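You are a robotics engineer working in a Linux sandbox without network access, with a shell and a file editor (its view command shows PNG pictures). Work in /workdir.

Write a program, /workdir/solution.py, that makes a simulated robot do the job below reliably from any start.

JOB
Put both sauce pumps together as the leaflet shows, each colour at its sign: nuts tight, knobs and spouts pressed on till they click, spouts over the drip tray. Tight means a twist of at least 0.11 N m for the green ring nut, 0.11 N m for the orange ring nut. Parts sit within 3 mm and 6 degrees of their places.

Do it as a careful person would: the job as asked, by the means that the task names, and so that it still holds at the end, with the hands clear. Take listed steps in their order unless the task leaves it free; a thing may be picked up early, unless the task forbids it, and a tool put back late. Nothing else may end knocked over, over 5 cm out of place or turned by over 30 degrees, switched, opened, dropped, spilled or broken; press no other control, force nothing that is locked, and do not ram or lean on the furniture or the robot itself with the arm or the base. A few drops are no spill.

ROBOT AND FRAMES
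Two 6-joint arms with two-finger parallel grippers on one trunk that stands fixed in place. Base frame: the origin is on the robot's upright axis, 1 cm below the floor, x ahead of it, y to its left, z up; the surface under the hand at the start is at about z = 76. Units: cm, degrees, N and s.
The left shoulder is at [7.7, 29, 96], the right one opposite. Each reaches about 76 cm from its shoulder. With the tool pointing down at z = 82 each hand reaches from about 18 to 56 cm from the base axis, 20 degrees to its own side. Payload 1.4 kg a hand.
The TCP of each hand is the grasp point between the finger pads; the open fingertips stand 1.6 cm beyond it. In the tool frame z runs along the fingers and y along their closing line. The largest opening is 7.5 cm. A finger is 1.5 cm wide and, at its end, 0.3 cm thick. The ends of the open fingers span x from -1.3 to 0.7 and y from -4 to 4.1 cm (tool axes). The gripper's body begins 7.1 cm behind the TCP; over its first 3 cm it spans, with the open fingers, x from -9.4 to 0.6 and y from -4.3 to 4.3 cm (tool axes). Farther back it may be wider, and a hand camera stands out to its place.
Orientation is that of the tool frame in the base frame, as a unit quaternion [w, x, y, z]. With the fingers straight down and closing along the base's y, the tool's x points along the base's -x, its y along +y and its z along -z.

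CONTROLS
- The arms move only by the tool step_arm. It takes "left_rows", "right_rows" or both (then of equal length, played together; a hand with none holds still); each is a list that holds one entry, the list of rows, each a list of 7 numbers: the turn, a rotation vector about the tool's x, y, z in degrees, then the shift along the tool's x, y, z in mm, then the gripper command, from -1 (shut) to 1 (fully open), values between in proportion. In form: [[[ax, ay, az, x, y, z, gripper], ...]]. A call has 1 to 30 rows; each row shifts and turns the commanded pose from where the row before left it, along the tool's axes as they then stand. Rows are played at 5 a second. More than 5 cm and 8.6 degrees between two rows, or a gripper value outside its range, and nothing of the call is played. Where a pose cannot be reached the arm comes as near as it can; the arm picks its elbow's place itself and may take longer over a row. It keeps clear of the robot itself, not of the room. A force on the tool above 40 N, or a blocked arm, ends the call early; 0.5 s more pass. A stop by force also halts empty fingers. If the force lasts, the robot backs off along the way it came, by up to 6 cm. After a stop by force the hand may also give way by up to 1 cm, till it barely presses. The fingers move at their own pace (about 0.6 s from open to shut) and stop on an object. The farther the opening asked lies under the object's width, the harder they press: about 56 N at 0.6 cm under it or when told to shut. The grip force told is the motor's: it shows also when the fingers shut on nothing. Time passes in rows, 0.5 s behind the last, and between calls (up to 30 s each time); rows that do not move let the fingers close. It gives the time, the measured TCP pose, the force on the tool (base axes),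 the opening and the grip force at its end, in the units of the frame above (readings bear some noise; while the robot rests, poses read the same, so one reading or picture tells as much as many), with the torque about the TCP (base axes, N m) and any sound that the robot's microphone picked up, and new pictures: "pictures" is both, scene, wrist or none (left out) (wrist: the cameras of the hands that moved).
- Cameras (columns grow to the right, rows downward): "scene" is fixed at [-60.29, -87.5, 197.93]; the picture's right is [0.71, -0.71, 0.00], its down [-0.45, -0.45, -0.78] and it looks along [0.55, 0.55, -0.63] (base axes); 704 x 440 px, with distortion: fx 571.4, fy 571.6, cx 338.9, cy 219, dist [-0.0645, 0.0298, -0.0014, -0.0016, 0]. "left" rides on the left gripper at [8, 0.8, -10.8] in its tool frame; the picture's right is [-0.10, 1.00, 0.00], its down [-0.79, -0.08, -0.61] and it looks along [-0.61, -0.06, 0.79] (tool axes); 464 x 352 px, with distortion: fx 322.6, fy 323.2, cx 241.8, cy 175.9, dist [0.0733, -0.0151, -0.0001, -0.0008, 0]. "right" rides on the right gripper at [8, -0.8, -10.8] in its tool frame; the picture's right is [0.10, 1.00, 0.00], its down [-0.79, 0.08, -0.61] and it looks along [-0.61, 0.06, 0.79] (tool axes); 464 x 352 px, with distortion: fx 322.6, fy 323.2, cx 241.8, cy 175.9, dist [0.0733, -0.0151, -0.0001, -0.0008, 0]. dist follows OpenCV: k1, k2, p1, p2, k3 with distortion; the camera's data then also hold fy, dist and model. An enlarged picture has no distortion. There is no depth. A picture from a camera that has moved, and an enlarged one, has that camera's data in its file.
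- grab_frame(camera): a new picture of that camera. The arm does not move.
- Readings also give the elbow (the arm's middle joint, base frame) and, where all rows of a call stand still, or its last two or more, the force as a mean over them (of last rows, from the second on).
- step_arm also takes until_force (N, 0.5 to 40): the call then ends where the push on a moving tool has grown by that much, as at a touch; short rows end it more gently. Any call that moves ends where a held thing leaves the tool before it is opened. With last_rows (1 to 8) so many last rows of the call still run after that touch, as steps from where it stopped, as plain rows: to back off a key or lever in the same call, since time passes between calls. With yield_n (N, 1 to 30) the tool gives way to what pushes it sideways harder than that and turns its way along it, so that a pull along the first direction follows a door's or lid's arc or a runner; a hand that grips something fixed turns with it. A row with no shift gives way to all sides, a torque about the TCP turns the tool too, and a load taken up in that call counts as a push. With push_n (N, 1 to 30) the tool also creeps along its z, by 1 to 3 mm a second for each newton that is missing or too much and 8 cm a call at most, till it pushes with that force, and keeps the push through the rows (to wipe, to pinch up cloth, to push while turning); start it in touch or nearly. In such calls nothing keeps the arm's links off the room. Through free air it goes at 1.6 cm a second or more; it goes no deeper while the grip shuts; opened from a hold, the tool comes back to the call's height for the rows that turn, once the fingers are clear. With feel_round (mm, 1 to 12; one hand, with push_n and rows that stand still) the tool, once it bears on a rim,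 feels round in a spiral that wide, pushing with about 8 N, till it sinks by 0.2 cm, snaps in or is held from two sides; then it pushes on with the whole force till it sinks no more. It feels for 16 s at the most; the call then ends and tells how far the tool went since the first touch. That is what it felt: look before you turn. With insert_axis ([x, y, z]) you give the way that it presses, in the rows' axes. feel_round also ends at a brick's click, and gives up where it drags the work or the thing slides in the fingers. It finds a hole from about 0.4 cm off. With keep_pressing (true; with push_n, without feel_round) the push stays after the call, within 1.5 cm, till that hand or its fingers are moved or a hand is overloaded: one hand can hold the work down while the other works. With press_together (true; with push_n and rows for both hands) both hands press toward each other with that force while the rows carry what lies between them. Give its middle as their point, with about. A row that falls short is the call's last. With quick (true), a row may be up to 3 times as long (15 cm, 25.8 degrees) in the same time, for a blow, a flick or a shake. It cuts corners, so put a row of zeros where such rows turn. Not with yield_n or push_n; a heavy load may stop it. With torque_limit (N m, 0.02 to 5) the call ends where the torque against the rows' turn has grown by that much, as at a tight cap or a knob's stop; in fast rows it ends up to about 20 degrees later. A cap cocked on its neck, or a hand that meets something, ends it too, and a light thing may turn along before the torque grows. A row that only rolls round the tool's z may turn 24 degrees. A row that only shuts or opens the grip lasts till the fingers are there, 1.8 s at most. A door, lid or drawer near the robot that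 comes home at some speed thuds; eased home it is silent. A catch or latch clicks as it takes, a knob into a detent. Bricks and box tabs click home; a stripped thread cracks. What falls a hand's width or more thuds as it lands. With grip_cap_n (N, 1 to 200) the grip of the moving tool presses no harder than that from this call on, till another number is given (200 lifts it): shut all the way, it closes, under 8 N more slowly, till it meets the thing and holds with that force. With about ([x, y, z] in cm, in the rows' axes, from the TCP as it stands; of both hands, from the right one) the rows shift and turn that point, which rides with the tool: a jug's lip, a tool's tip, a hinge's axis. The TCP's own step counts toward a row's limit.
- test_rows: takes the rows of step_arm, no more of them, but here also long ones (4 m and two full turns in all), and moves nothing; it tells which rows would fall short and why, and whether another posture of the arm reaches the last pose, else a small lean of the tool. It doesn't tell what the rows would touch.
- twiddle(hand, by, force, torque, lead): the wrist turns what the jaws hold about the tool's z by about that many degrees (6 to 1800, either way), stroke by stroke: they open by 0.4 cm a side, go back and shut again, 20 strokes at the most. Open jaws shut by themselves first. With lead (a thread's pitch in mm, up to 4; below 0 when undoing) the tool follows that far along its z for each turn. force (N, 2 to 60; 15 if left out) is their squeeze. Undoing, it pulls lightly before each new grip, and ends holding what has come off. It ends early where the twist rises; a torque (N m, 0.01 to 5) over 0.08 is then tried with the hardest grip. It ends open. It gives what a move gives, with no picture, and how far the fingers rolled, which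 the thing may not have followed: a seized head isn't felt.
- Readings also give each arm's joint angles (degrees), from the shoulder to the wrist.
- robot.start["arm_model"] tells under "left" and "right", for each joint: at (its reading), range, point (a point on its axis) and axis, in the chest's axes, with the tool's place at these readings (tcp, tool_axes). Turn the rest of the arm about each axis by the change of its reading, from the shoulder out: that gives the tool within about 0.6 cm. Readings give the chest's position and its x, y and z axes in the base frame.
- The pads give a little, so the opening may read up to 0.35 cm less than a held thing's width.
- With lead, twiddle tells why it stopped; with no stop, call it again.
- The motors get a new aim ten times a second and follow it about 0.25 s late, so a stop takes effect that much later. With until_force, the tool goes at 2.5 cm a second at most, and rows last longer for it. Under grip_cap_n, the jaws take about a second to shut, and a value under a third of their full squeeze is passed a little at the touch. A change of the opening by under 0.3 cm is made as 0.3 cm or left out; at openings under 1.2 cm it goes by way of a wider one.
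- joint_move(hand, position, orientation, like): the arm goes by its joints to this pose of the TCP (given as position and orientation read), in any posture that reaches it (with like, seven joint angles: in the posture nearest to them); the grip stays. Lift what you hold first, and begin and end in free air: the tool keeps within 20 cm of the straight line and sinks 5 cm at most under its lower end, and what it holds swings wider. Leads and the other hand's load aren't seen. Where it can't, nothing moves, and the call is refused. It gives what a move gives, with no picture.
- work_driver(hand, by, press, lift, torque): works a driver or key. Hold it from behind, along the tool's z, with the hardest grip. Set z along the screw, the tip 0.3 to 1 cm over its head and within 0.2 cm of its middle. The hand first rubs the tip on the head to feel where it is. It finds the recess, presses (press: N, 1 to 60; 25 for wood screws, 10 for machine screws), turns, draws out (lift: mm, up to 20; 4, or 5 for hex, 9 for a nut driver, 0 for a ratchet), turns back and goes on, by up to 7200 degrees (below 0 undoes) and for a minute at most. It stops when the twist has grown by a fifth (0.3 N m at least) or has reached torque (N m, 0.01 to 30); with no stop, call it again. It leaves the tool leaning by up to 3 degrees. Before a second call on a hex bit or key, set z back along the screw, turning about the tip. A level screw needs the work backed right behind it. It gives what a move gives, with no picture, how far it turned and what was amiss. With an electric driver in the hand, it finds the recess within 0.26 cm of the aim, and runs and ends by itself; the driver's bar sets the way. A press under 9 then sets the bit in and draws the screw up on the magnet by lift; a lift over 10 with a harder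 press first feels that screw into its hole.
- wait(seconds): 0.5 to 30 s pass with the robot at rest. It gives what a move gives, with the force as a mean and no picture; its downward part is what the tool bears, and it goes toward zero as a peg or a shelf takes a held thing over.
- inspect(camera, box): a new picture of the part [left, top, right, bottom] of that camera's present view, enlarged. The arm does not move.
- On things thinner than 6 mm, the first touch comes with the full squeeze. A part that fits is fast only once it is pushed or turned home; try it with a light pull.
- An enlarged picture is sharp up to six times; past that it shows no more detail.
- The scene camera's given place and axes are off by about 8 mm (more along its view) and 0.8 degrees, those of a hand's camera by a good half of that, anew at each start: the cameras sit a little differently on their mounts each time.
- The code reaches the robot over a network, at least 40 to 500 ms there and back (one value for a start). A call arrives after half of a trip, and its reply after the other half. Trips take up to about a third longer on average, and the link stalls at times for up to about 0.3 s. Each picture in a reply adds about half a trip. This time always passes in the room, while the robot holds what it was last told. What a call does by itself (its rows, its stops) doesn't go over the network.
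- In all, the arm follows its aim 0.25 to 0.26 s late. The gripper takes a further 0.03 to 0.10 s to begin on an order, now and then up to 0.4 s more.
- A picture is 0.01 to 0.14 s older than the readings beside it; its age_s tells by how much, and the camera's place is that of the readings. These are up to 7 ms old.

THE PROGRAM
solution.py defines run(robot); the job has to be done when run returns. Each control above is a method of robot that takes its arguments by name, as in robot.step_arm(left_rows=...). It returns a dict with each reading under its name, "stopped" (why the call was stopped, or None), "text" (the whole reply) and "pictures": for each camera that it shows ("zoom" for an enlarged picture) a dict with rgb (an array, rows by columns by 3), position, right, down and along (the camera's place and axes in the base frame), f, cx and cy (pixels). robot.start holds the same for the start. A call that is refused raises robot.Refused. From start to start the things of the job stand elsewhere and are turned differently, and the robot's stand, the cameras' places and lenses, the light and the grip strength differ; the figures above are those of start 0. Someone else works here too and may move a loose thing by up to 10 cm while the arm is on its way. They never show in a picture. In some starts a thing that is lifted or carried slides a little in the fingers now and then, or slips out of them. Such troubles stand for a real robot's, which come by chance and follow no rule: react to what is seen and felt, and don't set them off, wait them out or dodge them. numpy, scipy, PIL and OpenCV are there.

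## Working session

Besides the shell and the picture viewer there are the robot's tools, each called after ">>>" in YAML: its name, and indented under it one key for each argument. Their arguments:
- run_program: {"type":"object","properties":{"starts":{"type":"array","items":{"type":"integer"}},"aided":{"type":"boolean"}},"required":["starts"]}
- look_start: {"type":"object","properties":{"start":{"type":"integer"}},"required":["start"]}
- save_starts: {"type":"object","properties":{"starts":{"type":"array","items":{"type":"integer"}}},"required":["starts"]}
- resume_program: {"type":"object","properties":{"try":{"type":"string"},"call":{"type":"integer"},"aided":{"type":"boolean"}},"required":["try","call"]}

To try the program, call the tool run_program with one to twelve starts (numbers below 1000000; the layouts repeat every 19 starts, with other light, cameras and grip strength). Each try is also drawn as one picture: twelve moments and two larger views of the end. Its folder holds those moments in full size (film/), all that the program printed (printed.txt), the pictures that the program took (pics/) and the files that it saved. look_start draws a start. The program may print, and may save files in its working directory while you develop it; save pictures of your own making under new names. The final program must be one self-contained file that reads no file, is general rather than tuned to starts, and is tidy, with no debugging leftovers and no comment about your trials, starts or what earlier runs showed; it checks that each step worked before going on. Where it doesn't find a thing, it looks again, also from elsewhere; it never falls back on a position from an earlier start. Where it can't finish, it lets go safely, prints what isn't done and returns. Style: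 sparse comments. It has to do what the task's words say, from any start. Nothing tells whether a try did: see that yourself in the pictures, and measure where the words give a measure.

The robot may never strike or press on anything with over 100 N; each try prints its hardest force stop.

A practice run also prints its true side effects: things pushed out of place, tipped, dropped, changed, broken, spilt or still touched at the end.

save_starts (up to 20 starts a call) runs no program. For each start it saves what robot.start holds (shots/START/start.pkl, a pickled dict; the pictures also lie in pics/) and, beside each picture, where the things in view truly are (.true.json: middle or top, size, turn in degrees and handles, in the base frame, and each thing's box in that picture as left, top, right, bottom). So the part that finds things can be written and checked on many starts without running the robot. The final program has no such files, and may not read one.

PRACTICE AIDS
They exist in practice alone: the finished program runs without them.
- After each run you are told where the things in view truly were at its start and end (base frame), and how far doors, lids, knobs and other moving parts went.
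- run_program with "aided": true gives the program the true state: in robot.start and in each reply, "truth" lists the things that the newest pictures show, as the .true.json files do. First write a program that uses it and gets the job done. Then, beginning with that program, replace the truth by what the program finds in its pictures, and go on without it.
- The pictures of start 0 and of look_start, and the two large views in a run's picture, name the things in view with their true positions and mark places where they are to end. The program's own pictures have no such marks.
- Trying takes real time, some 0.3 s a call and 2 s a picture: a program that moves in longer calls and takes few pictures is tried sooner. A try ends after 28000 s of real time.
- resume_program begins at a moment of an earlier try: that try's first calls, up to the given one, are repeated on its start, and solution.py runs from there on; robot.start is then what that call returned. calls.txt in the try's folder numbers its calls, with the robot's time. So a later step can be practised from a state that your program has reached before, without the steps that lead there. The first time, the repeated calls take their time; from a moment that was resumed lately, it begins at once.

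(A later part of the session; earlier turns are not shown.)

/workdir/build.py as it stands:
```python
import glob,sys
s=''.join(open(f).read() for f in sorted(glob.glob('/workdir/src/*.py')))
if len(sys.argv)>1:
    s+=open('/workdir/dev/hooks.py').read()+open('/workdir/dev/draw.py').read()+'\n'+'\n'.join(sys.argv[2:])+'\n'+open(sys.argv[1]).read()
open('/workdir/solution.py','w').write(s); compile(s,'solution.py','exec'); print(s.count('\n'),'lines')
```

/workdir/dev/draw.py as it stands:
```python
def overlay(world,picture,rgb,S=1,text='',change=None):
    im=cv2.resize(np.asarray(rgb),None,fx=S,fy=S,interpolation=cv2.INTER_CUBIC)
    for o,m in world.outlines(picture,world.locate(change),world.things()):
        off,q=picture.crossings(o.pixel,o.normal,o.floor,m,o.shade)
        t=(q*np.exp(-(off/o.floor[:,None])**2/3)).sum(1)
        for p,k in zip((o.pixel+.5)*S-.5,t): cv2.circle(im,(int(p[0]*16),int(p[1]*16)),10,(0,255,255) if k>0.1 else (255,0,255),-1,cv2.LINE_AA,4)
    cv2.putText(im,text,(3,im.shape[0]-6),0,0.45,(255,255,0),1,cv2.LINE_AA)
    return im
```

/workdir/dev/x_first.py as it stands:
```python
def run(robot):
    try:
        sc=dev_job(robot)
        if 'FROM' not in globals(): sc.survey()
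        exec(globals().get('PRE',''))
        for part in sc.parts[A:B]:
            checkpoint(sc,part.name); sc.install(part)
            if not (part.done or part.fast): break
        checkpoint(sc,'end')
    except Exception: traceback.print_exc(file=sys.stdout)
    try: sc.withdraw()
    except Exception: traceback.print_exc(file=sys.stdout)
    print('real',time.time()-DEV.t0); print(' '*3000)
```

```bash
cd /workdir && cat src/j_job.py
```

```text
# ---------------------------------------------------------------- the job

IN_GRIP = np.r_[0.06, 0.03, 0.06, np.radians([0.7, 1.0, 1.0])]
SLID = np.r_[0.4, 0.05, 0.4, np.radians([2, 6, 3.5])]
PITCH, TIGHT = 0.3, 0.33


@contextlib.contextmanager
def reported():
    try:
        yield
    except Exception as trouble:
        print(f"Trouble: {trouble}.")


class Job(Scene):
    def confirm(self, part):
        """Looks closely at a part that is about to be taken, and at its neighbours."""
        part.loosen(play(0.05, 0, 0, 0.5), pose(R=part.pose()[:3, :3].T))
        fit = self.sees(part.arm, part, 3.5)
        gone = [other for other in self.parts if other in fit.missing() and not (other.done or other.faint)] if fit else [part]
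        if gone:
            self.recall(gone[0])
            raise Trouble(f"the {gone[0].name} was not where it had been")

    def recall(self, part):
        """Finds a part anew; if it has not moved, it is merely hard to see from close by."""
        arm, tray, before, part.lost = part.pump.arm, part.pump.tray, part.pose(), True
        self.park(arm.partner)
        arm.opening = FULL_OPENING
        self.face(arm, apply(tray.pose(), (0, 0, 2)), distance=36)
        if self.unmoved(arm, tray) or part.parent is not tray:
            part.faint = self.seek(part) and norm(between(before, part.pose())) < 0.6
        else:
            part.lost = False
        return not part.lost

    def seize(self, part, plan):
        arm, grasp = plan.arm, plan.grasp
        part.arm, part.width, part.spare = arm, plan.width, plan.spare
        hover = part.points()[:, 2].max() - (part.pose() @ grasp @ PAD)[2, 3] + 1.8
        self.park(arm.partner)
        arm.opening = min(part.width + 2 * part.spare, FULL_OPENING)
        arm.travel(raised(part.pose() @ grasp, hover + 1.5))
        self.confirm(part)
        arm.opening = min(part.width + part.spare, FULL_OPENING)
        arm.settle(raised(part.pose() @ grasp, hover), part.spare / 8)
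        self.confirm(part)
        if arm.reach(part.pose() @ grasp, 0.25) > 0.6:
            raise Trouble(f"the {arm.hand} hand met something at the {part.name}")
        arm.grip(0, part.kind.squeeze)
        part.faint = False
        if not part.gripped():
            part.higher += 0.12 if arm.width > part.width else -0.12
            raise Trouble(f"the {arm.hand} hand missed the {part.name}")
        part.origin, held = part.pose(), inv(arm.tool.pose()) @ part.pose()
        held = shift(y=-(held @ grasp @ PAD)[1, 3]) @ held
        part.put(arm.tool, held, IN_GRIP * (1 + 2 * lies(part.origin)), inv(held) @ PAD)

    def take(self, part, plan):
        arm, height = plan.arm, max(3.5, part.depth() + 1 - part.rise()) if part.miss() < 1.5 else 3.5
        self.seize(part, plan)
        part.pump.tray.loosen(play(0.06, 0, 0, 0.2))
        if part.kind.wiggle and not lies(part.origin):
            self.twist_out(part)
        else:
            arm.move(raised(arm.goal(), height), 0.6)
        self.check_grip(part)

    def twist_out(self, part):
        """Turning to and fro keeps a stem from jamming in its holder and lifting that too."""
        arm, T, foot = part.arm, part.arm.tool.pose(), pose(part.pose()[:3, 3])
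        holder = self.station if part.miss() < 1.5 else part.pump.tray
        at_rest = self.fit(arm.picture()).score(holder)
        angles = part.kind.wiggle * np.tile([0.5, 1, 0.5, 0, -0.5, -1, -0.5, 0], 12)
        for _ in range(3):
            arm.follow([raised(foot, 0.05 * i) @ turn(Z, angle) @ inv(foot) @ T for i, angle in enumerate(angles)], free=False)
            if self.fit(arm.picture()).score(holder) > at_rest / 2 - 0.05:
                return
            arm.move(raised(T, 0.5), 0.4, free=False)
        part.lose(part.origin)
        raise Trouble(f"the {part.name} does not come out of its holder")

    def check_grip(self, part):
        if not part.gripped():
            raise Trouble(f"the {part.name} is not in the {part.arm.hand} hand")

    def fetch(self, part):
        """Where no grasp serves, the part or one that crowds it is first put somewhere else."""
        for _ in range(3):
            if plan := Planner(self, part).to_seat(part.pose()):
                part.spin = yaw_of(inv(part.seat()) @ plan.goal)
                self.take(part, plan)
                return
            gaps = {other: self.world.gap(part.points(), [other]) for other in self.parts if other.known() and not other.done}
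            if not any(self.relocate(other) for other in sorted(gaps, key=lambda other: (other is not part, gaps[other])) if gaps[other] < 3):
                break
        raise Trouble(f"no way to take the {part.name}")

    def relocate(self, part):
        if plan := Planner(self, part).to_stopover():
            self.take(part, plan)
            self.put_down(part, plan.goal)
        return plan

    def put_down(self, part, T):
        arm = part.arm
        arm.travel(raised(T, 4) @ inv(part.T))
        self.world.accept(self.fit_held(part, [arm.picture()]))
        arm.settle(raised(T, 3) @ inv(part.T), 0.1, part.T[:3, 3])
        arm.move(raised(T, -0.3) @ inv(part.T), 0.3, free=False)
        self.check_grip(part)
        part.set_down(T)
        self.leave(part, part.points()[:, 2].max())

    def leave(self, part, top):
        arm = part.arm
        arm.grip(part.width + 0.75 * part.spare)
        if tilt_of(arm.goal()) < 112:
            arm.move(arm.goal() @ shift(z=-2.5), 0.5)
        arm.move(raised(arm.goal(), top + 3 - (arm.goal() @ PAD)[2, 3]), 0.6)

    def carrying(self, part, height):
        """The tool's pose that holds a part at some height on the way to its seat."""
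        return part.on_way(height) @ inv(part.T)

    def bring(self, part, swing):
        """Carries a part to over its place, if it can be done at a height that clears all of the station."""
        arm = part.arm
        for _ in range(3):
            self.park(arm.partner)
            cloud, seat = arm.obstacles(), part.seat()[2, 3]
            top = max(apply(t.pose(), t.shape.cloud)[:, 2].max() for t in self.world.things() if t.rests_on(self.station))
            poses = [self.carrying(part, z - seat) for z in np.linspace(top + 1.5, part.mouth()[2] + 1.2, 6)]
            arm.travel(next((T for T in poses if arm.margin(T) > 4 and arm.room(T, cloud) > 1), poses[-1]))
            self.check_grip(part)
            self.stand_by(arm.partner, part.mouth(), swing)
            if self.unmoved(arm.partner, self.station):
                return
        raise Trouble("the station does not stay in its place")

    def fit_held(self, part, pictures):
        """Allows for the part having sunk, swung or spun between the fingers."""
        slides = [PAD @ turn(Y, angle) @ inv(PAD) @ part.T @ shift(z=-sunk) for sunk in (0, 0.6) for angle in (0, -8, 8, -16, 16, -26, 26)]
        spins = [part.T @ turn(Z, angle) for angle in (-12, 12, -28, 28) if part.kind.period]
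        return self.likeliest(part, slides + spins + [part.T @ shift(z=-1.2)], SLID, pictures, inv(part.T) @ PAD)

    def sight(self, part):
        """Both hands look closely at a part and the mouth that it is to enter."""
        self.check_grip(part)
        points = np.vstack([part.points(), part.mouth() + ring(2, -1.5, 4)])
        fit = self.fit_held(part, [arm.picture(points[points[:, 2] > part.mouth()[2] - 4]) for arm in self.arms])
        if fit.score(self.station) < 0.35:
            raise Trouble(f"the place of the {part.name} is not in sight")
        if fit.proof(part) < 0.22 and not isinstance(part.shape, Sphere):
            raise Trouble(f"the {part.name} is not to be seen in the hand")
        self.world.accept(fit)
        return fit

    def jostled(self, pump):
        self.station.loosen(play(0.08, 0, 0, 0.4))
        for part in self.parts:
            if part.pump is pump and part.done:
                part.rattle()

    def work_in(self, part, goal):
        """Lowers a part, then presses lightly and rubs ever more widely, till it has sunk to a height over its seat."""
        part.arm.move(self.carrying(part, goal - 0.4), 0.3, free=False)
        for radius in (0, 0.2, 0.35, 0.5):
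            if part.rise() < goal:
                break
            T = self.carrying(part, part.rise() - 0.6)
            part.arm.bear(T, (T @ part.T)[:3, 3], 1.8, radius, 6 * radius * bool(part.kind.period))
        return part.rise() < goal

    def lower(self, part):
        kind = part.kind
        stages = [part.depth() - kind.recess - 0.5, kind.release + 0.15]
        entered = all(self.work_in(part, goal) for goal in stages if goal >= stages[1])
        return entered and (kind.fixing != "clicks" or lies(part.origin) or self.press(part))

    def insert(self, part):
        arm, accuracy = part.arm, part.kind.accuracy
        self.jostled(part.pump)
        self.sight(part)
        for _ in range(3):
            for _ in range(3):
                arm.settle(self.carrying(part, part.depth() + 0.5), accuracy, part.T[:3, 3])
                self.sight(part)
                if part.miss() < 1.3 * accuracy and part.skew() < 2:
                    break
            if self.lower(part):
                return
            part.loosen(IN_GRIP, inv(part.T) @ PAD)
            self.jostled(part.pump)
            self.sight(part)
            arm.move(self.carrying(part, part.depth() + 1), 0.5, free=False)
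        raise Trouble(f"the {part.name} does not go in")

    def press(self, part):
        """Pushes a part down ever harder, till it clicks, and eases off."""
        arm, T = part.arm, self.carrying(part, 0)
        foot, clicks = (T @ part.T)[:3, 3], arm.clicks
        for force in range(6, 50, 2):
            arm.bear(T, foot, force)
            part.fast = arm.clicks > clicks
            if part.fast or norm(arm.force) > 34:
                break
        arm.run([arm.tool.joints(T)] * 8, False, np.outer(np.linspace(1, 0, 8), arm.strain(T, foot, force)))
        return part.fast

    def stroke(self, nut):
        """The angles, in the order of tightening, through which the hand can swing round the nut."""
        arm = nut.arm
        cloud = arm.obstacles(nut.pump.parts.values())

        def free(angle):
            poses = [nut.hand(angle, rise) for rise in (0, 1.5)]
            return all(arm.margin(T) > 4 and arm.apart(T) > 20 and arm.room(T, cloud, 5.4) > 0.6 for T in poses)

        runs = [list(run) for good, run in itertools.groupby(range(120, -121, -8), free) if good]
        angles = max(runs, key=len, default=[])
        if len(angles) < 4:
            raise Trouble(f"no room to turn the {nut.name}")
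        spare = max(0, len(angles) - 20) // 2
        return np.array(angles[spare:len(angles) - spare])

    def regrip(self, nut, angle, to_angle):
        arm, rise = nut.arm, nut.rise()
        arm.grip(nut.width + 1.5)
        arm.follow([nut.hand(a, rise + 0.5) for a in np.linspace(angle, to_angle, abs(to_angle - angle) // 8 + 2)])
        self.jostled(nut.pump)
        nut.put(nut.base(), nut.home @ shift(z=rise), play(0.04, 0.02, 0.5, 1))
        self.look(arm, apply(nut.seat(), ring(3, 0, 6)))
        arm.reach(nut.hand(to_angle, nut.rise()), 0.3)
        arm.grip(0, 21)
        self.check_grip(nut)

    def twist(self, nut, angles):
        """Turns the gripped nut through the angles, or till it resists; gives the angle reached and whether it did."""
        arm, rise = nut.arm, nut.rise()
        height = (inv(nut.seat()) @ arm.tool.pose() @ inv(nut.grasp))[2, 3]
        for some in np.array_split(angles[1:], len(angles) // 2 if rise < 0.2 else 1):
            sunk = PITCH * (angles[0] - some) / 360
            path = [nut.hand(a, height - 0.1 - down) for a, down in zip(some, sunk)]
            arm.run([arm.tool.joints(T) for T in path], False, [arm.strain(T, nut.seat()[:3, 3], 2.5) for T in path])
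            resists = arm.torque[2] > TIGHT
            if resists:
                break
        arm.move(nut.hand(some[-1] + 2 * resists, height - sunk[-1]), free=False)
        nut.T = nut.home @ shift(z=max(rise - 0.95 * sunk[-1], 0))
        return some[-1], resists

    def screw(self, nut):
        """Turns the nut down stroke by stroke, till it resists and does so again from a new grip.

        The grip is light enough to slip before the thread is strained."""
        arm, angle, resisted = nut.arm, 0, False
        self.park(arm.partner)
        angles = self.stroke(nut)
        if arm.opening:
            arm.opening = nut.width + 2
            arm.travel(nut.hand(0, nut.depth() + 1.5))
            self.look(arm)
            arm.move(nut.hand(0, nut.rise() + 0.5), 0.5)
        for _ in range(1800 // np.ptp(angles) + 2):
            self.regrip(nut, angle, angles[0])
            angle, resists = self.twist(nut, angles)
            if resists and resisted and angles[0] - angle <= 48:
                return
            resisted = resists
        raise Trouble(f"the {nut.name} does not get tight")

    def check_seat(self, part):
        """Looks whether a part sits in its place, or has stuck on the way in."""
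        kind = part.kind
        if kind.fixing == "sinks":
            part.T = part.home @ shift(z=min(kind.release, part.depth() - 0.2))
            if self.sees(part.arm, part):
                raise Trouble(f"the {part.name} has not sunk into its barrel")
            part.T = part.home
            return
        stuck = [part.home @ shift(z=rise) for rise in np.arange(0, part.depth() + 0.3, 0.35)]
        stuck += [part.T @ turn(Z, angle) for angle in (0, -12, 12, -28, 28) if kind.period]
        for swing in (0, 30, -30, None):
            points = part.points()
            pictures = [arm.picture(points[points[:, 2] > points[:, 2].max() - 5], 2.5) for arm in self.arms]
            fit = self.likeliest(part, stuck, play(0.3, 0.2, 4, 5), pictures)
            if fit.proof(part) > GLIMPSED:
                break
            if swing is None:
                part.lost = not part.fast
                raise Trouble(f"the {part.name} is not to be seen in its place")
            self.park(part.arm.partner)
            self.face(part.arm, part.mouth(), swing, 20, 26)
        self.world.accept(fit)
        offset = inv(part.home) @ part.T
        askew = tilt_of(offset) > 4 + 2 * kind.loose[2] or kind.period and abs(yaw_of(offset)) > 4.5
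        if abs(offset[2, 3]) > 0.27 or askew or kind.fixing == "clicks" and not part.fast:
            raise Trouble(f"the {part.name} is not properly in its place")

    def attempt(self, part, swing):
        if part.lost and not self.recall(part):
            raise Trouble(f"the {part.name} was not found")
        if not part.fast:
            if not part.held():
                self.fetch(part)
            self.bring(part, swing)
            self.insert(part)
            self.check_grip(part)
        if part.held():
            self.jostled(part.pump)
            part.settle_in()
        if part.kind.fixing == "screws":
            self.screw(part)
        if not part.arm.opening:
            self.leave(part, max(part.mouth()[2], part.points()[:, 2].max()))
        part.loosen(play(z=0.12))
        self.check_seat(part)

    def recover(self, keep=None):
        """Takes stock after a mishap, lifts the hands clear and puts back what they are not to keep."""
        for part in filter(Part.held, self.parts):
            if part.fast:
                part.settle_in()
            elif not part.gripped():
                part.lose(part.pose())
        for arm in self.arms:
            if not arm.opening and not any(part.parent is arm.tool for part in self.parts):
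                arm.grip(max(arm.width, 1.2) + 1.2)
            arm.rise_clear()
        for part in filter(Part.held, self.parts):
            if part is not keep:
                self.park(part.arm.partner)
                self.put_down(part, part.origin)

    def install(self, part):
        """After several failures, the grasp or the find itself is doubted."""
        for number, swing in enumerate((0, 0, -20, 15, -35, 0) * 2):
            with reported():
                doubtful = number == 6 and part.parent is self.world.table and part.miss() > 1.5
                if number:
                    self.recover(None if number == 6 else part)
                if doubtful:
                    self.seek(part, but=[part.pose()])
                self.attempt(part, swing)
                part.done = True
            if part.done or part.vain_searches > 3:
                return

    def assemble(self):
        for _ in range(3):
            with reported():
                self.survey()
                break
        else:
            return
        for part in self.parts:
            self.install(part)
            if not (part.done or part.fast):
                return

    def withdraw(self):
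        with reported():
            self.recover()
        for arm in 2 * sorted(self.arms, key=lambda arm: -abs(arm.goal()[1, 3] - self.station.pose()[1, 3])):
            with reported():
                self.park(arm)


def run(robot):
    job = Job(robot)
    job.assemble()
    job.withdraw()
    missing = [part.name for part in job.parts if not part.done]
    print(f"Not done: {', '.join(missing)}." if missing else "Both pumps are put together.")
```

```bash
cd /workdir && python3 build.py dev/x_first.py 'A,B=0,20' && cp -r src src_037
```

```text
2172 lines
```

>>> run_program:
  starts: [38,39]

```text
start 38: the program ran to its end; ended at 22 s after 11 calls; force stops 0; side effects: none; picture: runs/037_start38/film.png
truly, at the start (base frame, cm): sauce station middle [35.5, 2.5, 76.4], turned -94.0 degrees; sauce jar middle [46.8, 19.9, 78.8], turned -92.0 degrees; green jar lid middle [47.1, 30.4, 76.0], turned -92.0 degrees; green pump barrel middle [34.7, 18.3, 79.4], turned -92.0 degrees; valve ball middle [27.9, 15.5, 75.4], turned 8.0 degrees; pump spring middle [25.9, 23.6, 76.6], turned -92.0 degrees; green piston middle [35.0, 25.1, 78.8], turned -92.0 degrees; portion collar middle [26.1, 29.1, 75.4], turned -92.0 degrees; sauce jar middle [45.6, -15.5, 78.8], turned -92.0 degrees; orange jar lid middle [45.2, -26.0, 76.0], turned -92.0 degrees; orange pump barrel middle [33.6, -13.0, 79.4], turned -92.0 degrees; valve ball middle [27.2, -11.5, 75.4], turned 23.0 degrees; pump spring middle [24.5, -17.7, 76.6], turned -92.0 degrees; orange piston middle [33.4, -19.8, 78.8], turned -92.0 degrees; portion collar middle [24.3, -23.2, 75.4], turned -92.0 degrees; green ring nut middle [26.3, 35.1, 75.4], turned -92.0 degrees
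truly, at the end (base frame, cm): sauce station middle [35.5, 2.5, 76.4], turned -94.0 degrees; sauce jar middle [46.8, 19.9, 78.8], turned -92.0 degrees; green jar lid middle [47.1, 30.4, 76.0], turned -92.0 degrees; green pump barrel middle [34.7, 18.3, 79.4], turned -92.0 degrees; valve ball middle [27.9, 15.5, 75.4], turned 8.0 degrees; pump spring middle [25.9, 23.6, 76.6], turned -92.0 degrees; green piston middle [35.0, 25.1, 78.8], turned -92.0 degrees; portion collar middle [26.1, 29.1, 75.4], turned -92.0 degrees; sauce jar middle [45.6, -15.5, 78.8], turned -92.0 degrees; orange jar lid middle [45.2, -26.0, 76.0], turned -92.0 degrees; orange pump barrel middle [33.6, -13.0, 79.4], turned -92.0 degrees; valve ball middle [27.2, -11.5, 75.4], turned 23.0 degrees; pump spring middle [24.5, -17.7, 76.6], turned -92.0 degrees; orange piston middle [33.4, -19.8, 78.8], turned -92.0 degrees; green ring nut middle [26.3, 35.1, 75.4], turned -92.0 degrees; green pump knob middle [31.6, 30.4, 75.8], turned -92.0 degrees

start 39: the program ran to its end; ended at 2017 s after 910 calls; force stops 0; side effects: none; picture: runs/037_start39/film.png
truly, at the start (base frame, cm): sauce station middle [45.5, 3.3, 76.3], turned -94.0 degrees; sauce jar middle [55.2, 20.5, 78.8], turned -92.0 degrees; green jar lid middle [55.6, 31.0, 75.9], turned -92.0 degrees; green pump barrel middle [43.1, 19.0, 79.4], turned -92.0 degrees; valve ball middle [32.3, 3.0, 74.8], turned -157.0 degrees; pump spring middle [34.3, 24.4, 76.5], turned -92.0 degrees; green piston middle [43.4, 25.8, 78.8], turned -92.0 degrees; portion collar middle [34.6, 29.9, 75.3], turned -92.0 degrees; sauce jar middle [53.8, -14.9, 78.8], turned -94.0 degrees; orange jar lid middle [53.2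, -25.4, 75.9], turned -94.0 degrees; orange pump barrel middle [42.0, -12.2, 79.4], turned -94.0 degrees; valve ball middle [36.6, -10.7, 75.3], turned -99.0 degrees; pump spring middle [32.7, -16.6, 76.5], turned -94.0 degrees; orange piston middle [41.6, -19.0, 78.8], turned -94.0 degrees; portion collar middle [32.3, -22.1, 75.3], turned -94.0 degrees; green ring nut middle [34.8, 35.9, 75.4], turned -92.0 degrees
truly, at the end (base frame, cm): sauce station middle [45.5, 3.3, 76.3], turned -94.0 degrees; sauce jar middle [49.3, 7.9, 79.1], turned -94.0 degrees; green jar lid middle [49.3, 8.0, 84.0], turned -94.0 degrees; green pump barrel middle [51.5, 7.9, 81.2], turned -96.0 degrees; valve ball middle [51.4, 7.9, 77.6], turned -134.0 degrees; pump spring middle [51.5, 7.9, 80.6], turned -111.0 degrees; green piston middle [51.6, 7.9, 86.9], turned -111.0 degrees; portion collar middle [51.5, 7.9, 87.3], turned -111.0 degrees; sauce jar middle [48.5, -1.7, 79.1], turned -94.0 degrees; orange jar lid middle [48.5, -1.7, 84.0], turned -94.0 degrees; orange pump barrel middle [50.7, -1.9, 81.2], turned -95.0 degrees; valve ball middle [50.7, -1.9, 77.6], turned -120.0 degrees; orange piston middle [50.7, -2.0, 86.9], turned -89.0 degrees; portion collar middle [50.7, -2.0, 87.3], turned -79.0 degrees; green ring nut middle [51.5, 7.9, 85.7], turned -126.0 degrees; green pump knob middle [51.6, 7.9, 91.2], turned -111.0 degrees
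```

```bash
cd /workdir; cat runs/037_start38/printed.txt | cut -c1-220 | head -60; echo ------; grep -E "^==|Trouble|to_s|Error|heard|real" runs/037_start39/printed.txt | cut -c1-200
```

```text
  move[1] left err [ 0.12 -0.08  0.12] F [ 0.4 -1.   1.6] M [ 0.05 -0.01 -0.01]
  move[2] right err [-0.02  0.08  0.13] F [-1.   0.3 -2. ] M [-0.04 -0.08  0.01]
  gauge_friction[4] [0.52 0.45 0.61 0.68 0.53 0.56]
  travel[5] left to [ 33.17  26.99 100.49] err [0.08 0.36 0.02] q [-6.  5.  3. 76.  0.  1.]
   look 6 l x1.0 gtray:74 gjar:78 glid:80 gbarr:74 gpist:67 gknob:69 gspou:73
  spot[6] green tray True [33.97 24.7  73.96] yaw -2.4 tilt 0.0
   [7] step_arm: None ["left hand out of reach, approached as far as the arm can: row 9 (row 9: the arm would meet the robot's body; short by 1.5 cm and 1.0 degrees)"]
Traceback (most recent call last):
  File "solution.py", line 2163, in run
    if 'FROM' not in globals(): sc.survey()
                                ~~~~~~~~~^^
  File "solution.py", line 1442, in survey
    self.sight_fingers(arm, tray)
    ~~~~~~~~~~~~~~~~~~^^^^^^^^^^^
  File "solution.py", line 1403, in sight_fingers
    self.face(arm, apply(tray.pose(), (x, 0, 0)), swing, 0, 30, 0.85)
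    ~~~~~~~~~^^^^^^^^^^^^^^^^^^^^^^^^^^^^^^^^^^^^^^^^^^^^^^^^^^^^^^^^
  File "solution.py", line 1396, in face
    arm.travel(arm.viewpoint(target, distance, arm.heading(target) + arm.side * swing, lean, row))
    ~~~~~~~~~~^^^^^^^^^^^^^^^^^^^^^^^^^^^^^^^^^^^^^^^^^^^^^^^^^^^^^^^^^^^^^^^^^^^^^^^^^^^^^^^^^^^^
  File "solution.py", line 2109, in g
    r=f(s,*a,**k); print(f'  {name}[{DEV.calls}]',fmt(s,r,*a,**k) if fmt else ''); return r
  File "solution.py", line 1131, in travel
    self.follow(away + across)
    ~~~~~~~~~~~^^^^^^^^^^^^^^^
  File "solution.py", line 1024, in follow
    self.run([self.tool.joints(T) for T in path], free)
    ~~~~~~~~^^^^^^^^^^^^^^^^^^^^^^^^^^^^^^^^^^^^^^^^^^^
  File "solution.py", line 1014, in run
    self.send(commands)
    ~~~~~~~~~^^^^^^^^^^
  File "solution.py", line 1005, in send
    raise Trouble(self.reply["stopped"] or f"the {self.hand} arm fell short")
<run_path>.Trouble: the left arm fell short
  move[8] left err [-0.14 -0.02 -0.03] F [ 1.2  0.3 -0.8] M [-0.01 -0.01  0.  ]
  move[9] right err [-0.01  0.07  0.13] F [-0.8  0.  -0.3] M [-0.01 -0.04 -0.02]
  travel[10] right to [ 28. -34. 102.] err [-0.06 -0.09 -0.29] q [-10. -11.  15.  75.   2. -10.]
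  travel[11] left to [ 28.    35.08 102.  ] err [-0.2   0.3   0.09] q [ 13. -12.  14.  72.  -3.  14.]
real 18.27023458480835
                                                                                                                                                                                                                            
------
== green jar @call 57 t=116 real=110
  to_seat[57] green jar left cost 19 lean 15 pad [-2.5  0.   6.6] goal [49.58  6.75 75.09] yaw -5.3 tilt 0.0
== orange jar @call 92 t=192 real=200
  to_seat[92] orange jar right cost 25 lean 15 pad [-2.5  0.   6.6] goal [48.62 -2.64 75.19] yaw -5.1 tilt 0.0
== green lid @call 125 t=267 real=288
  to_seat[125] green lid left cost 18 lean 15 pad [-2.4  0.   1.5] goal [49.43  6.91 82.8 ] yaw -4.8 tilt 0.1
== orange lid @call 152 t=321 real=349
  to_seat[152] orange lid right cost 14 lean 15 pad [-0.8  0.   1.5] goal [48.59 -2.59 82.73] yaw -4.9 tilt 0.2
Trouble: the orange lid was not where it had been.
  to_seat[166] orange lid right cost 23 lean 15 pad [-2.4  0.   1.5] goal [48.58 -2.64 82.68] yaw -4.9 tilt 0.2
== green barrel @call 201 t=424 real=459
  to_seat[201] green barrel left cost 12 lean 25 pad [0.  0.  9.4] goal [51.71  6.8  76.31] yaw -4.4 tilt 0.2
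== orange barrel @call 234 t=501 real=577
  to_seat[234] orange barrel right cost 12 lean 25 pad [0.  0.  9.4] goal [50.85 -2.68 76.17] yaw -5.1 tilt 0.1
== green ball @call 264 t=566 real=667
  to_seat[264] green ball left cost 3 lean 15 pad [0.   0.   1.25] goal [51.85  6.87 86.25] yaw 11.0 tilt 0.2
   [287] step_arm: None ['heard: thud']
== orange ball @call 289 t=626 real=736
  to_seat[289] orange ball right cost 6 lean 20 pad [0.   0.   1.25] goal [50.94 -2.87 86.25] yaw -4.7 tilt 0.3
== green spring @call 312 t=681 real=800
  to_seat[312] green spring left cost 8 lean 20 pad [0.  0.  3.3] goal [51.79  6.71 84.34] yaw -19.3 tilt 0.1
== orange spring @call 342 t=760 real=921
  to_seat[342] orange spring right cost 7 lean 20 pad [0.  0.  3.3] goal [50.88 -2.81 84.31] yaw -5.1 tilt 0.2
== green piston @call 377 t=857 real=1066
  to_seat[377] green piston left cost 11 lean 20 pad [0.  0.  6.6] goal [51.74  6.95 82.78] yaw -19.3 tilt 0.2
== orange piston @call 412 t=932 real=1161
  to_seat[412] orange piston right cost 13 lean 25 pad [0.  0.  6.6] goal [50.74 -2.9  82.78] yaw 9.4 tilt 0.0
== green nut @call 442 t=997 real=1252
  to_seat[442] green nut left cost 9 lean 20 pad [0.   0.   1.25] goal [51.78  7.02 85.72] yaw -34.9 tilt 0.2
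== orange nut @call 546 t=1214 real=1671
  to_seat[546] orange nut right cost 16 lean 25 pad [0.   0.   1.25] goal [50.68 -2.71 85.67] yaw -5.0 tilt 0.1
== green collar @call 665 t=1450 real=2129
  to_seat[665] green collar left cost 9 lean 20 pad [0.   0.   1.25] goal [51.65  6.72 86.49] yaw -22.8 tilt 0.1
== orange collar @call 694 t=1522 real=2234
  to_seat[694] orange collar right cost 13 lean 25 pad [0.   0.   1.25] goal [50.76 -2.84 86.6 ] yaw 8.1 tilt 0.3
== green knob @call 722 t=1596 real=2353
  to_seat[722] green knob left cost 10 lean 20 pad [0.  0.  1.3] goal [51.65  6.82 90.26] yaw -22.3 tilt 0.2
   [765] step_arm: None ['heard: snap']
== orange knob @call 770 t=1694 real=2516
  to_seat[770] orange knob right cost 12 lean 25 pad [0.  0.  1.3] goal [50.78 -2.82 90.27] yaw 23.7 tilt 0.0
   [803] step_arm: None ['heard: snap']
== green spout @call 808 t=1773 real=2666
  to_seat[808] green spout left cost 8 lean 15 pad [0.  0.  4.4] goal [45.45  7.37 84.47] yaw -5.7 tilt 0.3
   [846] step_arm: None ['heard: snap']
== orange spout @call 851 t=1878 real=2808
  to_seat[851] orange spout right cost 11 lean 15 pad [0.  0.  4.4] goal [44.68 -2.21 84.48] yaw -6.0 tilt 0.2
   [901] step_arm: None ['heard: snap']
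== end @call 906 t=2004 real=2984
real 2990.21875667572
```

```bash
cd /workdir && cat src/h_scene.py
```

```text
# ---------------------------------------------------------------- finding things

GLIMPSED, SEEN, SURE = 0.3, 0.44, 0.6


def disc(centre, radius, step):
    offsets = np.mgrid[-radius:radius:step, -radius:radius:step].reshape(2, -1).T
    return centre[:2] + offsets[norm(offsets) < radius]


class Scene:
    def __init__(self, robot):
        self.world = World()
        self.arms = [Arm(robot, self.world, hand) for hand in SIDE]
        self.arms[0].partner, self.arms[1].partner = self.arms[::-1]
        layout = Frame(self.world, "layout", self.world.table, shift(44, 3), play(10, 0, 0, 7))
        self.station = Frame(self.world, "station", layout, shift(), play(2, 0, 0, 3), station_shape())
        self.stand = Frame(self.world, "leaflet stand", layout, shift(), play(), stand_shape())
        self.station.lost = True
        self.pumps = [Pump("green", GREEN, self.arms[0], layout, self.station),
                      Pump("orange", ORANGE, self.arms[1], layout, self.station)]
        self.parts = [pump.parts[kind.name] for kind in KINDS for pump in self.pumps]

    def fit(self, picture, group=None, change=None):
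        others = [thing for thing in self.world.things() if not thing.rests_on(picture.camera.parent)]
        return self.world.fit([picture], [thing for thing in others if group and not thing.rests_on(group)], change)

    def look(self, arm, points=None, group=None):
        fit = self.fit(arm.picture(points), group)
        self.world.accept(fit)
        return fit

    def sees(self, arm, part, border=2.5):
        fit = self.fit(arm.picture(part.points(), border))
        if fit.proof(part) > (SEEN / 2 if part.faint else SEEN):
            self.world.accept(fit)
            return fit
        return None

    def finds(self, arm, part):
        fit = self.fit(arm.picture(part.points(), 2.5))
        belief = self.world.belief(fit, part)
        if belief > SEEN:
            self.world.accept(fit)
        return belief * (belief > SEEN)

    def likeliest(self, part, poses, sigma, pictures, about=np.eye(4)):
        """Puts a part where it best explains the pictures: as it is, unless one of the poses does clearly better."""
        best = self.world.fit(pictures), part.T, self.world.P.copy()
        score = best[0].score(part) + 0.12
        for T in poses if score < 0.72 else ():
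            part.put(part.parent, T, sigma, about)
            fit = self.world.fit(pictures)
            if fit.score(part) > score:
                best, score = (fit, T, self.world.P.copy()), fit.score(part)
            if score > 0.72:
                break
        fit, part.T, self.world.P = best
        return fit

    def face(self, arm, target, swing=0, lean=5, distance=32, row=0.42):
        arm.travel(arm.viewpoint(target, distance, arm.heading(target) + arm.side * swing, lean, row))

    def sight_fingers(self, arm, tray):
        """Finds how the camera sits on its hand, from the fingertips seen against the tray."""
        skip = [thing for thing in self.world.things() if thing.parent is not arm.tool]
        arm.opening, arm.sighted = 5.0, True
        for x, swing in ((-6, 0), (-8, 25), (-3, -25)):
            self.face(arm, apply(tray.pose(), (x, 0, 0)), swing, 0, 30, 0.85)
            picture, changes = arm.picture(), np.zeros((25, len(self.world.P)))
            changes[:, arm.camera.at][:, :2] = list(itertools.product(np.linspace(-0.8, 0.8, 5), repeat=2))
            fit = max((self.world.fit([picture], skip, change, 0.3) for change in changes), key=lambda f: f.score(arm.tool))
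            if fit.score(arm.tool) > 0.4:
                self.world.accept(fit)
                return
        raise Trouble(f"the {arm.hand} camera does not show its fingertips")

    def spot(self, arm, thing, radius):
        """Looks for a tray or the station when the camera's own place is still in doubt."""
        picture, T, was_lost = arm.picture(), thing.pose(), thing.lost
        thing.lost = False
        xy = disc(T[:3, 3], radius, radius / 28)
        turns = [turn(Z, yaw_of(T) + angle) for angle in range(-16, 17, 4)]
        guesses = self.world.sightings(picture, thing, np.c_[xy, np.full(len(xy), T[2, 3])], turns, radius / 28, 4)
        fits = [self.fit(picture, thing, self.world.guess(picture, thing, guess)) for _, guess in guesses]
        scores = [fit.score(thing) for fit in fits]
        if max(scores) < 0.45:
            thing.lost = was_lost
            return False
        self.world.accept(fits[np.argmax(scores)])
        return True

    def find(self, arm, thing, radius):
        for x, y, swing in ((-2, 0, 0), (-9, 8, 10), (-9, -8, -10), (7, 0, 20), (-2, 0, -25)):
            self.face(arm, apply(thing.pose(), (x, y, 2)), swing, distance=36)
            if self.spot(arm, thing, radius):
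                return
        raise Trouble(f"the {thing.name} was not found")

    def survey(self):
        for arm in self.arms:
            arm.opening = 1.5
            arm.move(tool_pose((27, arm.side * 27, 104), 0, 12))
        for pump in self.pumps:
            arm, tray, outlines = pump.arm, pump.tray, []
            arm.gauge_friction()
            self.find(arm, tray, 24)
            self.sight_fingers(arm, tray)
            arm.opening = FULL_OPENING
            for x, swing, lean in ((0, 0, 0), (-4, 35, 10), (8, 0, 20), (-4, -30, 5)):
                self.face(arm, apply(tray.pose(), (x, 0, 2)), swing, lean)
                outlines += self.look(arm, group=tray).outlines
            for part in self.parts:
                if part.parent is tray:
                    part.lost = np.median([o.support for o in outlines if o.thing is part] or [0]) < GLIMPSED
            self.find(arm, self.station, 10)
            self.park(arm)
        for part in sorted(self.parts, key=lambda part: -part.height):
            if part.lost:
                self.seek(part)
        self.share_out([pump.parts["ball"] for pump in self.pumps])

    def share_out(self, twins):
        """Of two parts that are alike, each pump gets the one on its side."""
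        left, right = (part.pose() for part in twins)
        if left[1, 3] < right[1, 3] and not any(part.lost for part in twins):
            for part, T in zip(twins, (right, left)):
                part.set_down(T)

    def tour(self, part):
        """Views from which to search: round where a part was last known to be, then over all of the table."""
        last = part.pose()[:3, 3]
        for x, y, swing in ((-2, -2, 0), (-11, 0, 20), (0, -2, 35), (-2, -12, 0), (-3, 10, -20), (12, -2, -20)):
            yield part.arm, last[:2] + [x, part.arm.side * y], swing, disc(last, 20, 0.25)
        for arm, (x, y, swing) in itertools.product((part.arm, part.arm.partner), (
                (-12, 4, 0), (-12, 24, -20), (0, 16, 30), (0, 36, 0), (14, 28, 20), (14, 10, -25), (-20, 14, 20))):
            target = apply(self.station.pose(), (x, arm.side * y, 0))
            yield arm, target[:2], swing, disc(target, 25, 0.25)

    def seek(self, part, but=()):
        """Searches for a part; a doubtful find counts only when further views have shown no better one."""
        last, tried, best, part.faint = part.pose(), 2 * list(but), (0, None), False
        for number, view in enumerate(self.tour(part)):
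            with contextlib.suppress(Trouble):
                proof = self.search(part, last, tried, *view)
                if proof > max(SURE - 0.02 * number, best[0]):
                    return True
                best = max(best, (proof, part.pose()), key=lambda find: find[0])
            if best[0] > max(SURE - 0.02 * number, 0):
                part.set_down(best[1])
                return True
        part.lose(last)
        part.vain_searches += 1
        return False

    def search(self, part, last, tried, arm, target, swing, places):
        part.lost = True
        self.park(arm.partner)
        arm.opening = FULL_OPENING
        self.face(arm, self.world.floor(target[None])[0], swing, 5, 36, 0.55)
        picture = arm.picture()
        self.world.accept(self.fit(picture))
        for T in self.candidates(picture, part, places, last):
            if sum(norm(between(T, earlier)) < 0.6 for earlier in tried) < 2:
                tried.append(T)
                part.set_down(T)
                if belief := self.finds(arm, part):
                    return (belief + self.see_again(arm, part)) / 2
        return 0

    def see_again(self, arm, part):
        """Makes sure of a find from another side."""
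        middle = part.points().mean(0)
        first = unit(arm.camera.pose()[:3, 3] - middle)
        part.doubt_depth(first, 1)
        for swing, lean in ((-30, 20), (35, 20), (0, 0)):
            T = arm.viewpoint(middle, 27, arm.heading(middle) + arm.side * swing, lean, 0.6)
            if norm(unit((T @ arm.camera.T)[:3, 3] - middle) - first) > 0.2 or not swing:
                arm.travel(T)
                self.world.accept(self.world.fit([arm.picture()], [part]))
                if belief := self.finds(arm, part):
                    part.doubt_depth(unit(arm.camera.pose()[:3, 3] - middle), 0.5)
                    return belief
        raise Trouble(f"that was not the {part.name}")

    def candidates(self, picture, part, xy, last):
        """The poses at which a picture may show a lost part: standing, then fallen, the likeliest first."""
        def sightings(posture, period, count):
            turns = [turn(Z, angle) @ posture for angle in range(0, period or 1, 6)]
            part.lost = False
            return [T for _, T in self.world.sightings(picture, part, places, turns, 0.25, count)
                    if self.world.gap(apply(T, part.shape.cloud), others) > -0.45]

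        def ranked(poses):
            found = []
            for T in poses:
                part.set_down(T)
                fit = self.fit(picture)
                found.append((self.world.belief(fit, part) + GLIMPSED * (T is last), part.locate(fit.change, {})[0]))
            return [T for score, T in sorted(found, key=lambda entry: -entry[0])[:4] if score > 0.85 * GLIMPSED]

        others, places = [thing for thing in [self.station, *self.parts] if thing.known()], self.world.floor(xy)
        places = places[picture.holds(picture.project(apply(inv(picture.camera.pose()), places + part.height / 3 * Z)))]
        if len(places):
            yield from ranked(sightings(np.eye(4), part.kind.period, 5) + [last, part.seat()])
            yield from ranked([T for posture in part.falls for T in sightings(posture, 360, 4)])

    def parking(self, arm):
        return tool_pose((28, arm.side * max(34, 34 + arm.side * self.station.pose()[1, 3] / 2), 102), 0, 12)

    def park(self, arm):
        if norm(between(arm.goal(), self.parking(arm))) > 3:
            arm.travel(self.parking(arm))

    def stand_by(self, arm, target, swing=0):
        """Takes a hand out of the other's way, to where it sees the work from the side."""
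        arm.opening = FULL_OPENING
        arm.travel(arm.viewpoint(target, 39, yaw_of(self.station.pose()) - (68 + swing) * arm.side, 25, 0.9))

    def unmoved(self, arm, thing):
        """Looks whether a tray or the station still stands where it did, and finds it anew if not."""
        fit = self.fit(arm.picture())
        if fit.score(thing) > 0.45:
            self.world.accept(fit)
            return True
        before = thing.pose()
        thing.loosen(play(5, 0, 0, 10))
        if not self.spot(arm, thing, 12):
            self.park(arm.partner)
            self.find(arm, thing, 14)
            return False
        return norm(between(before, thing.pose())) < 1
```

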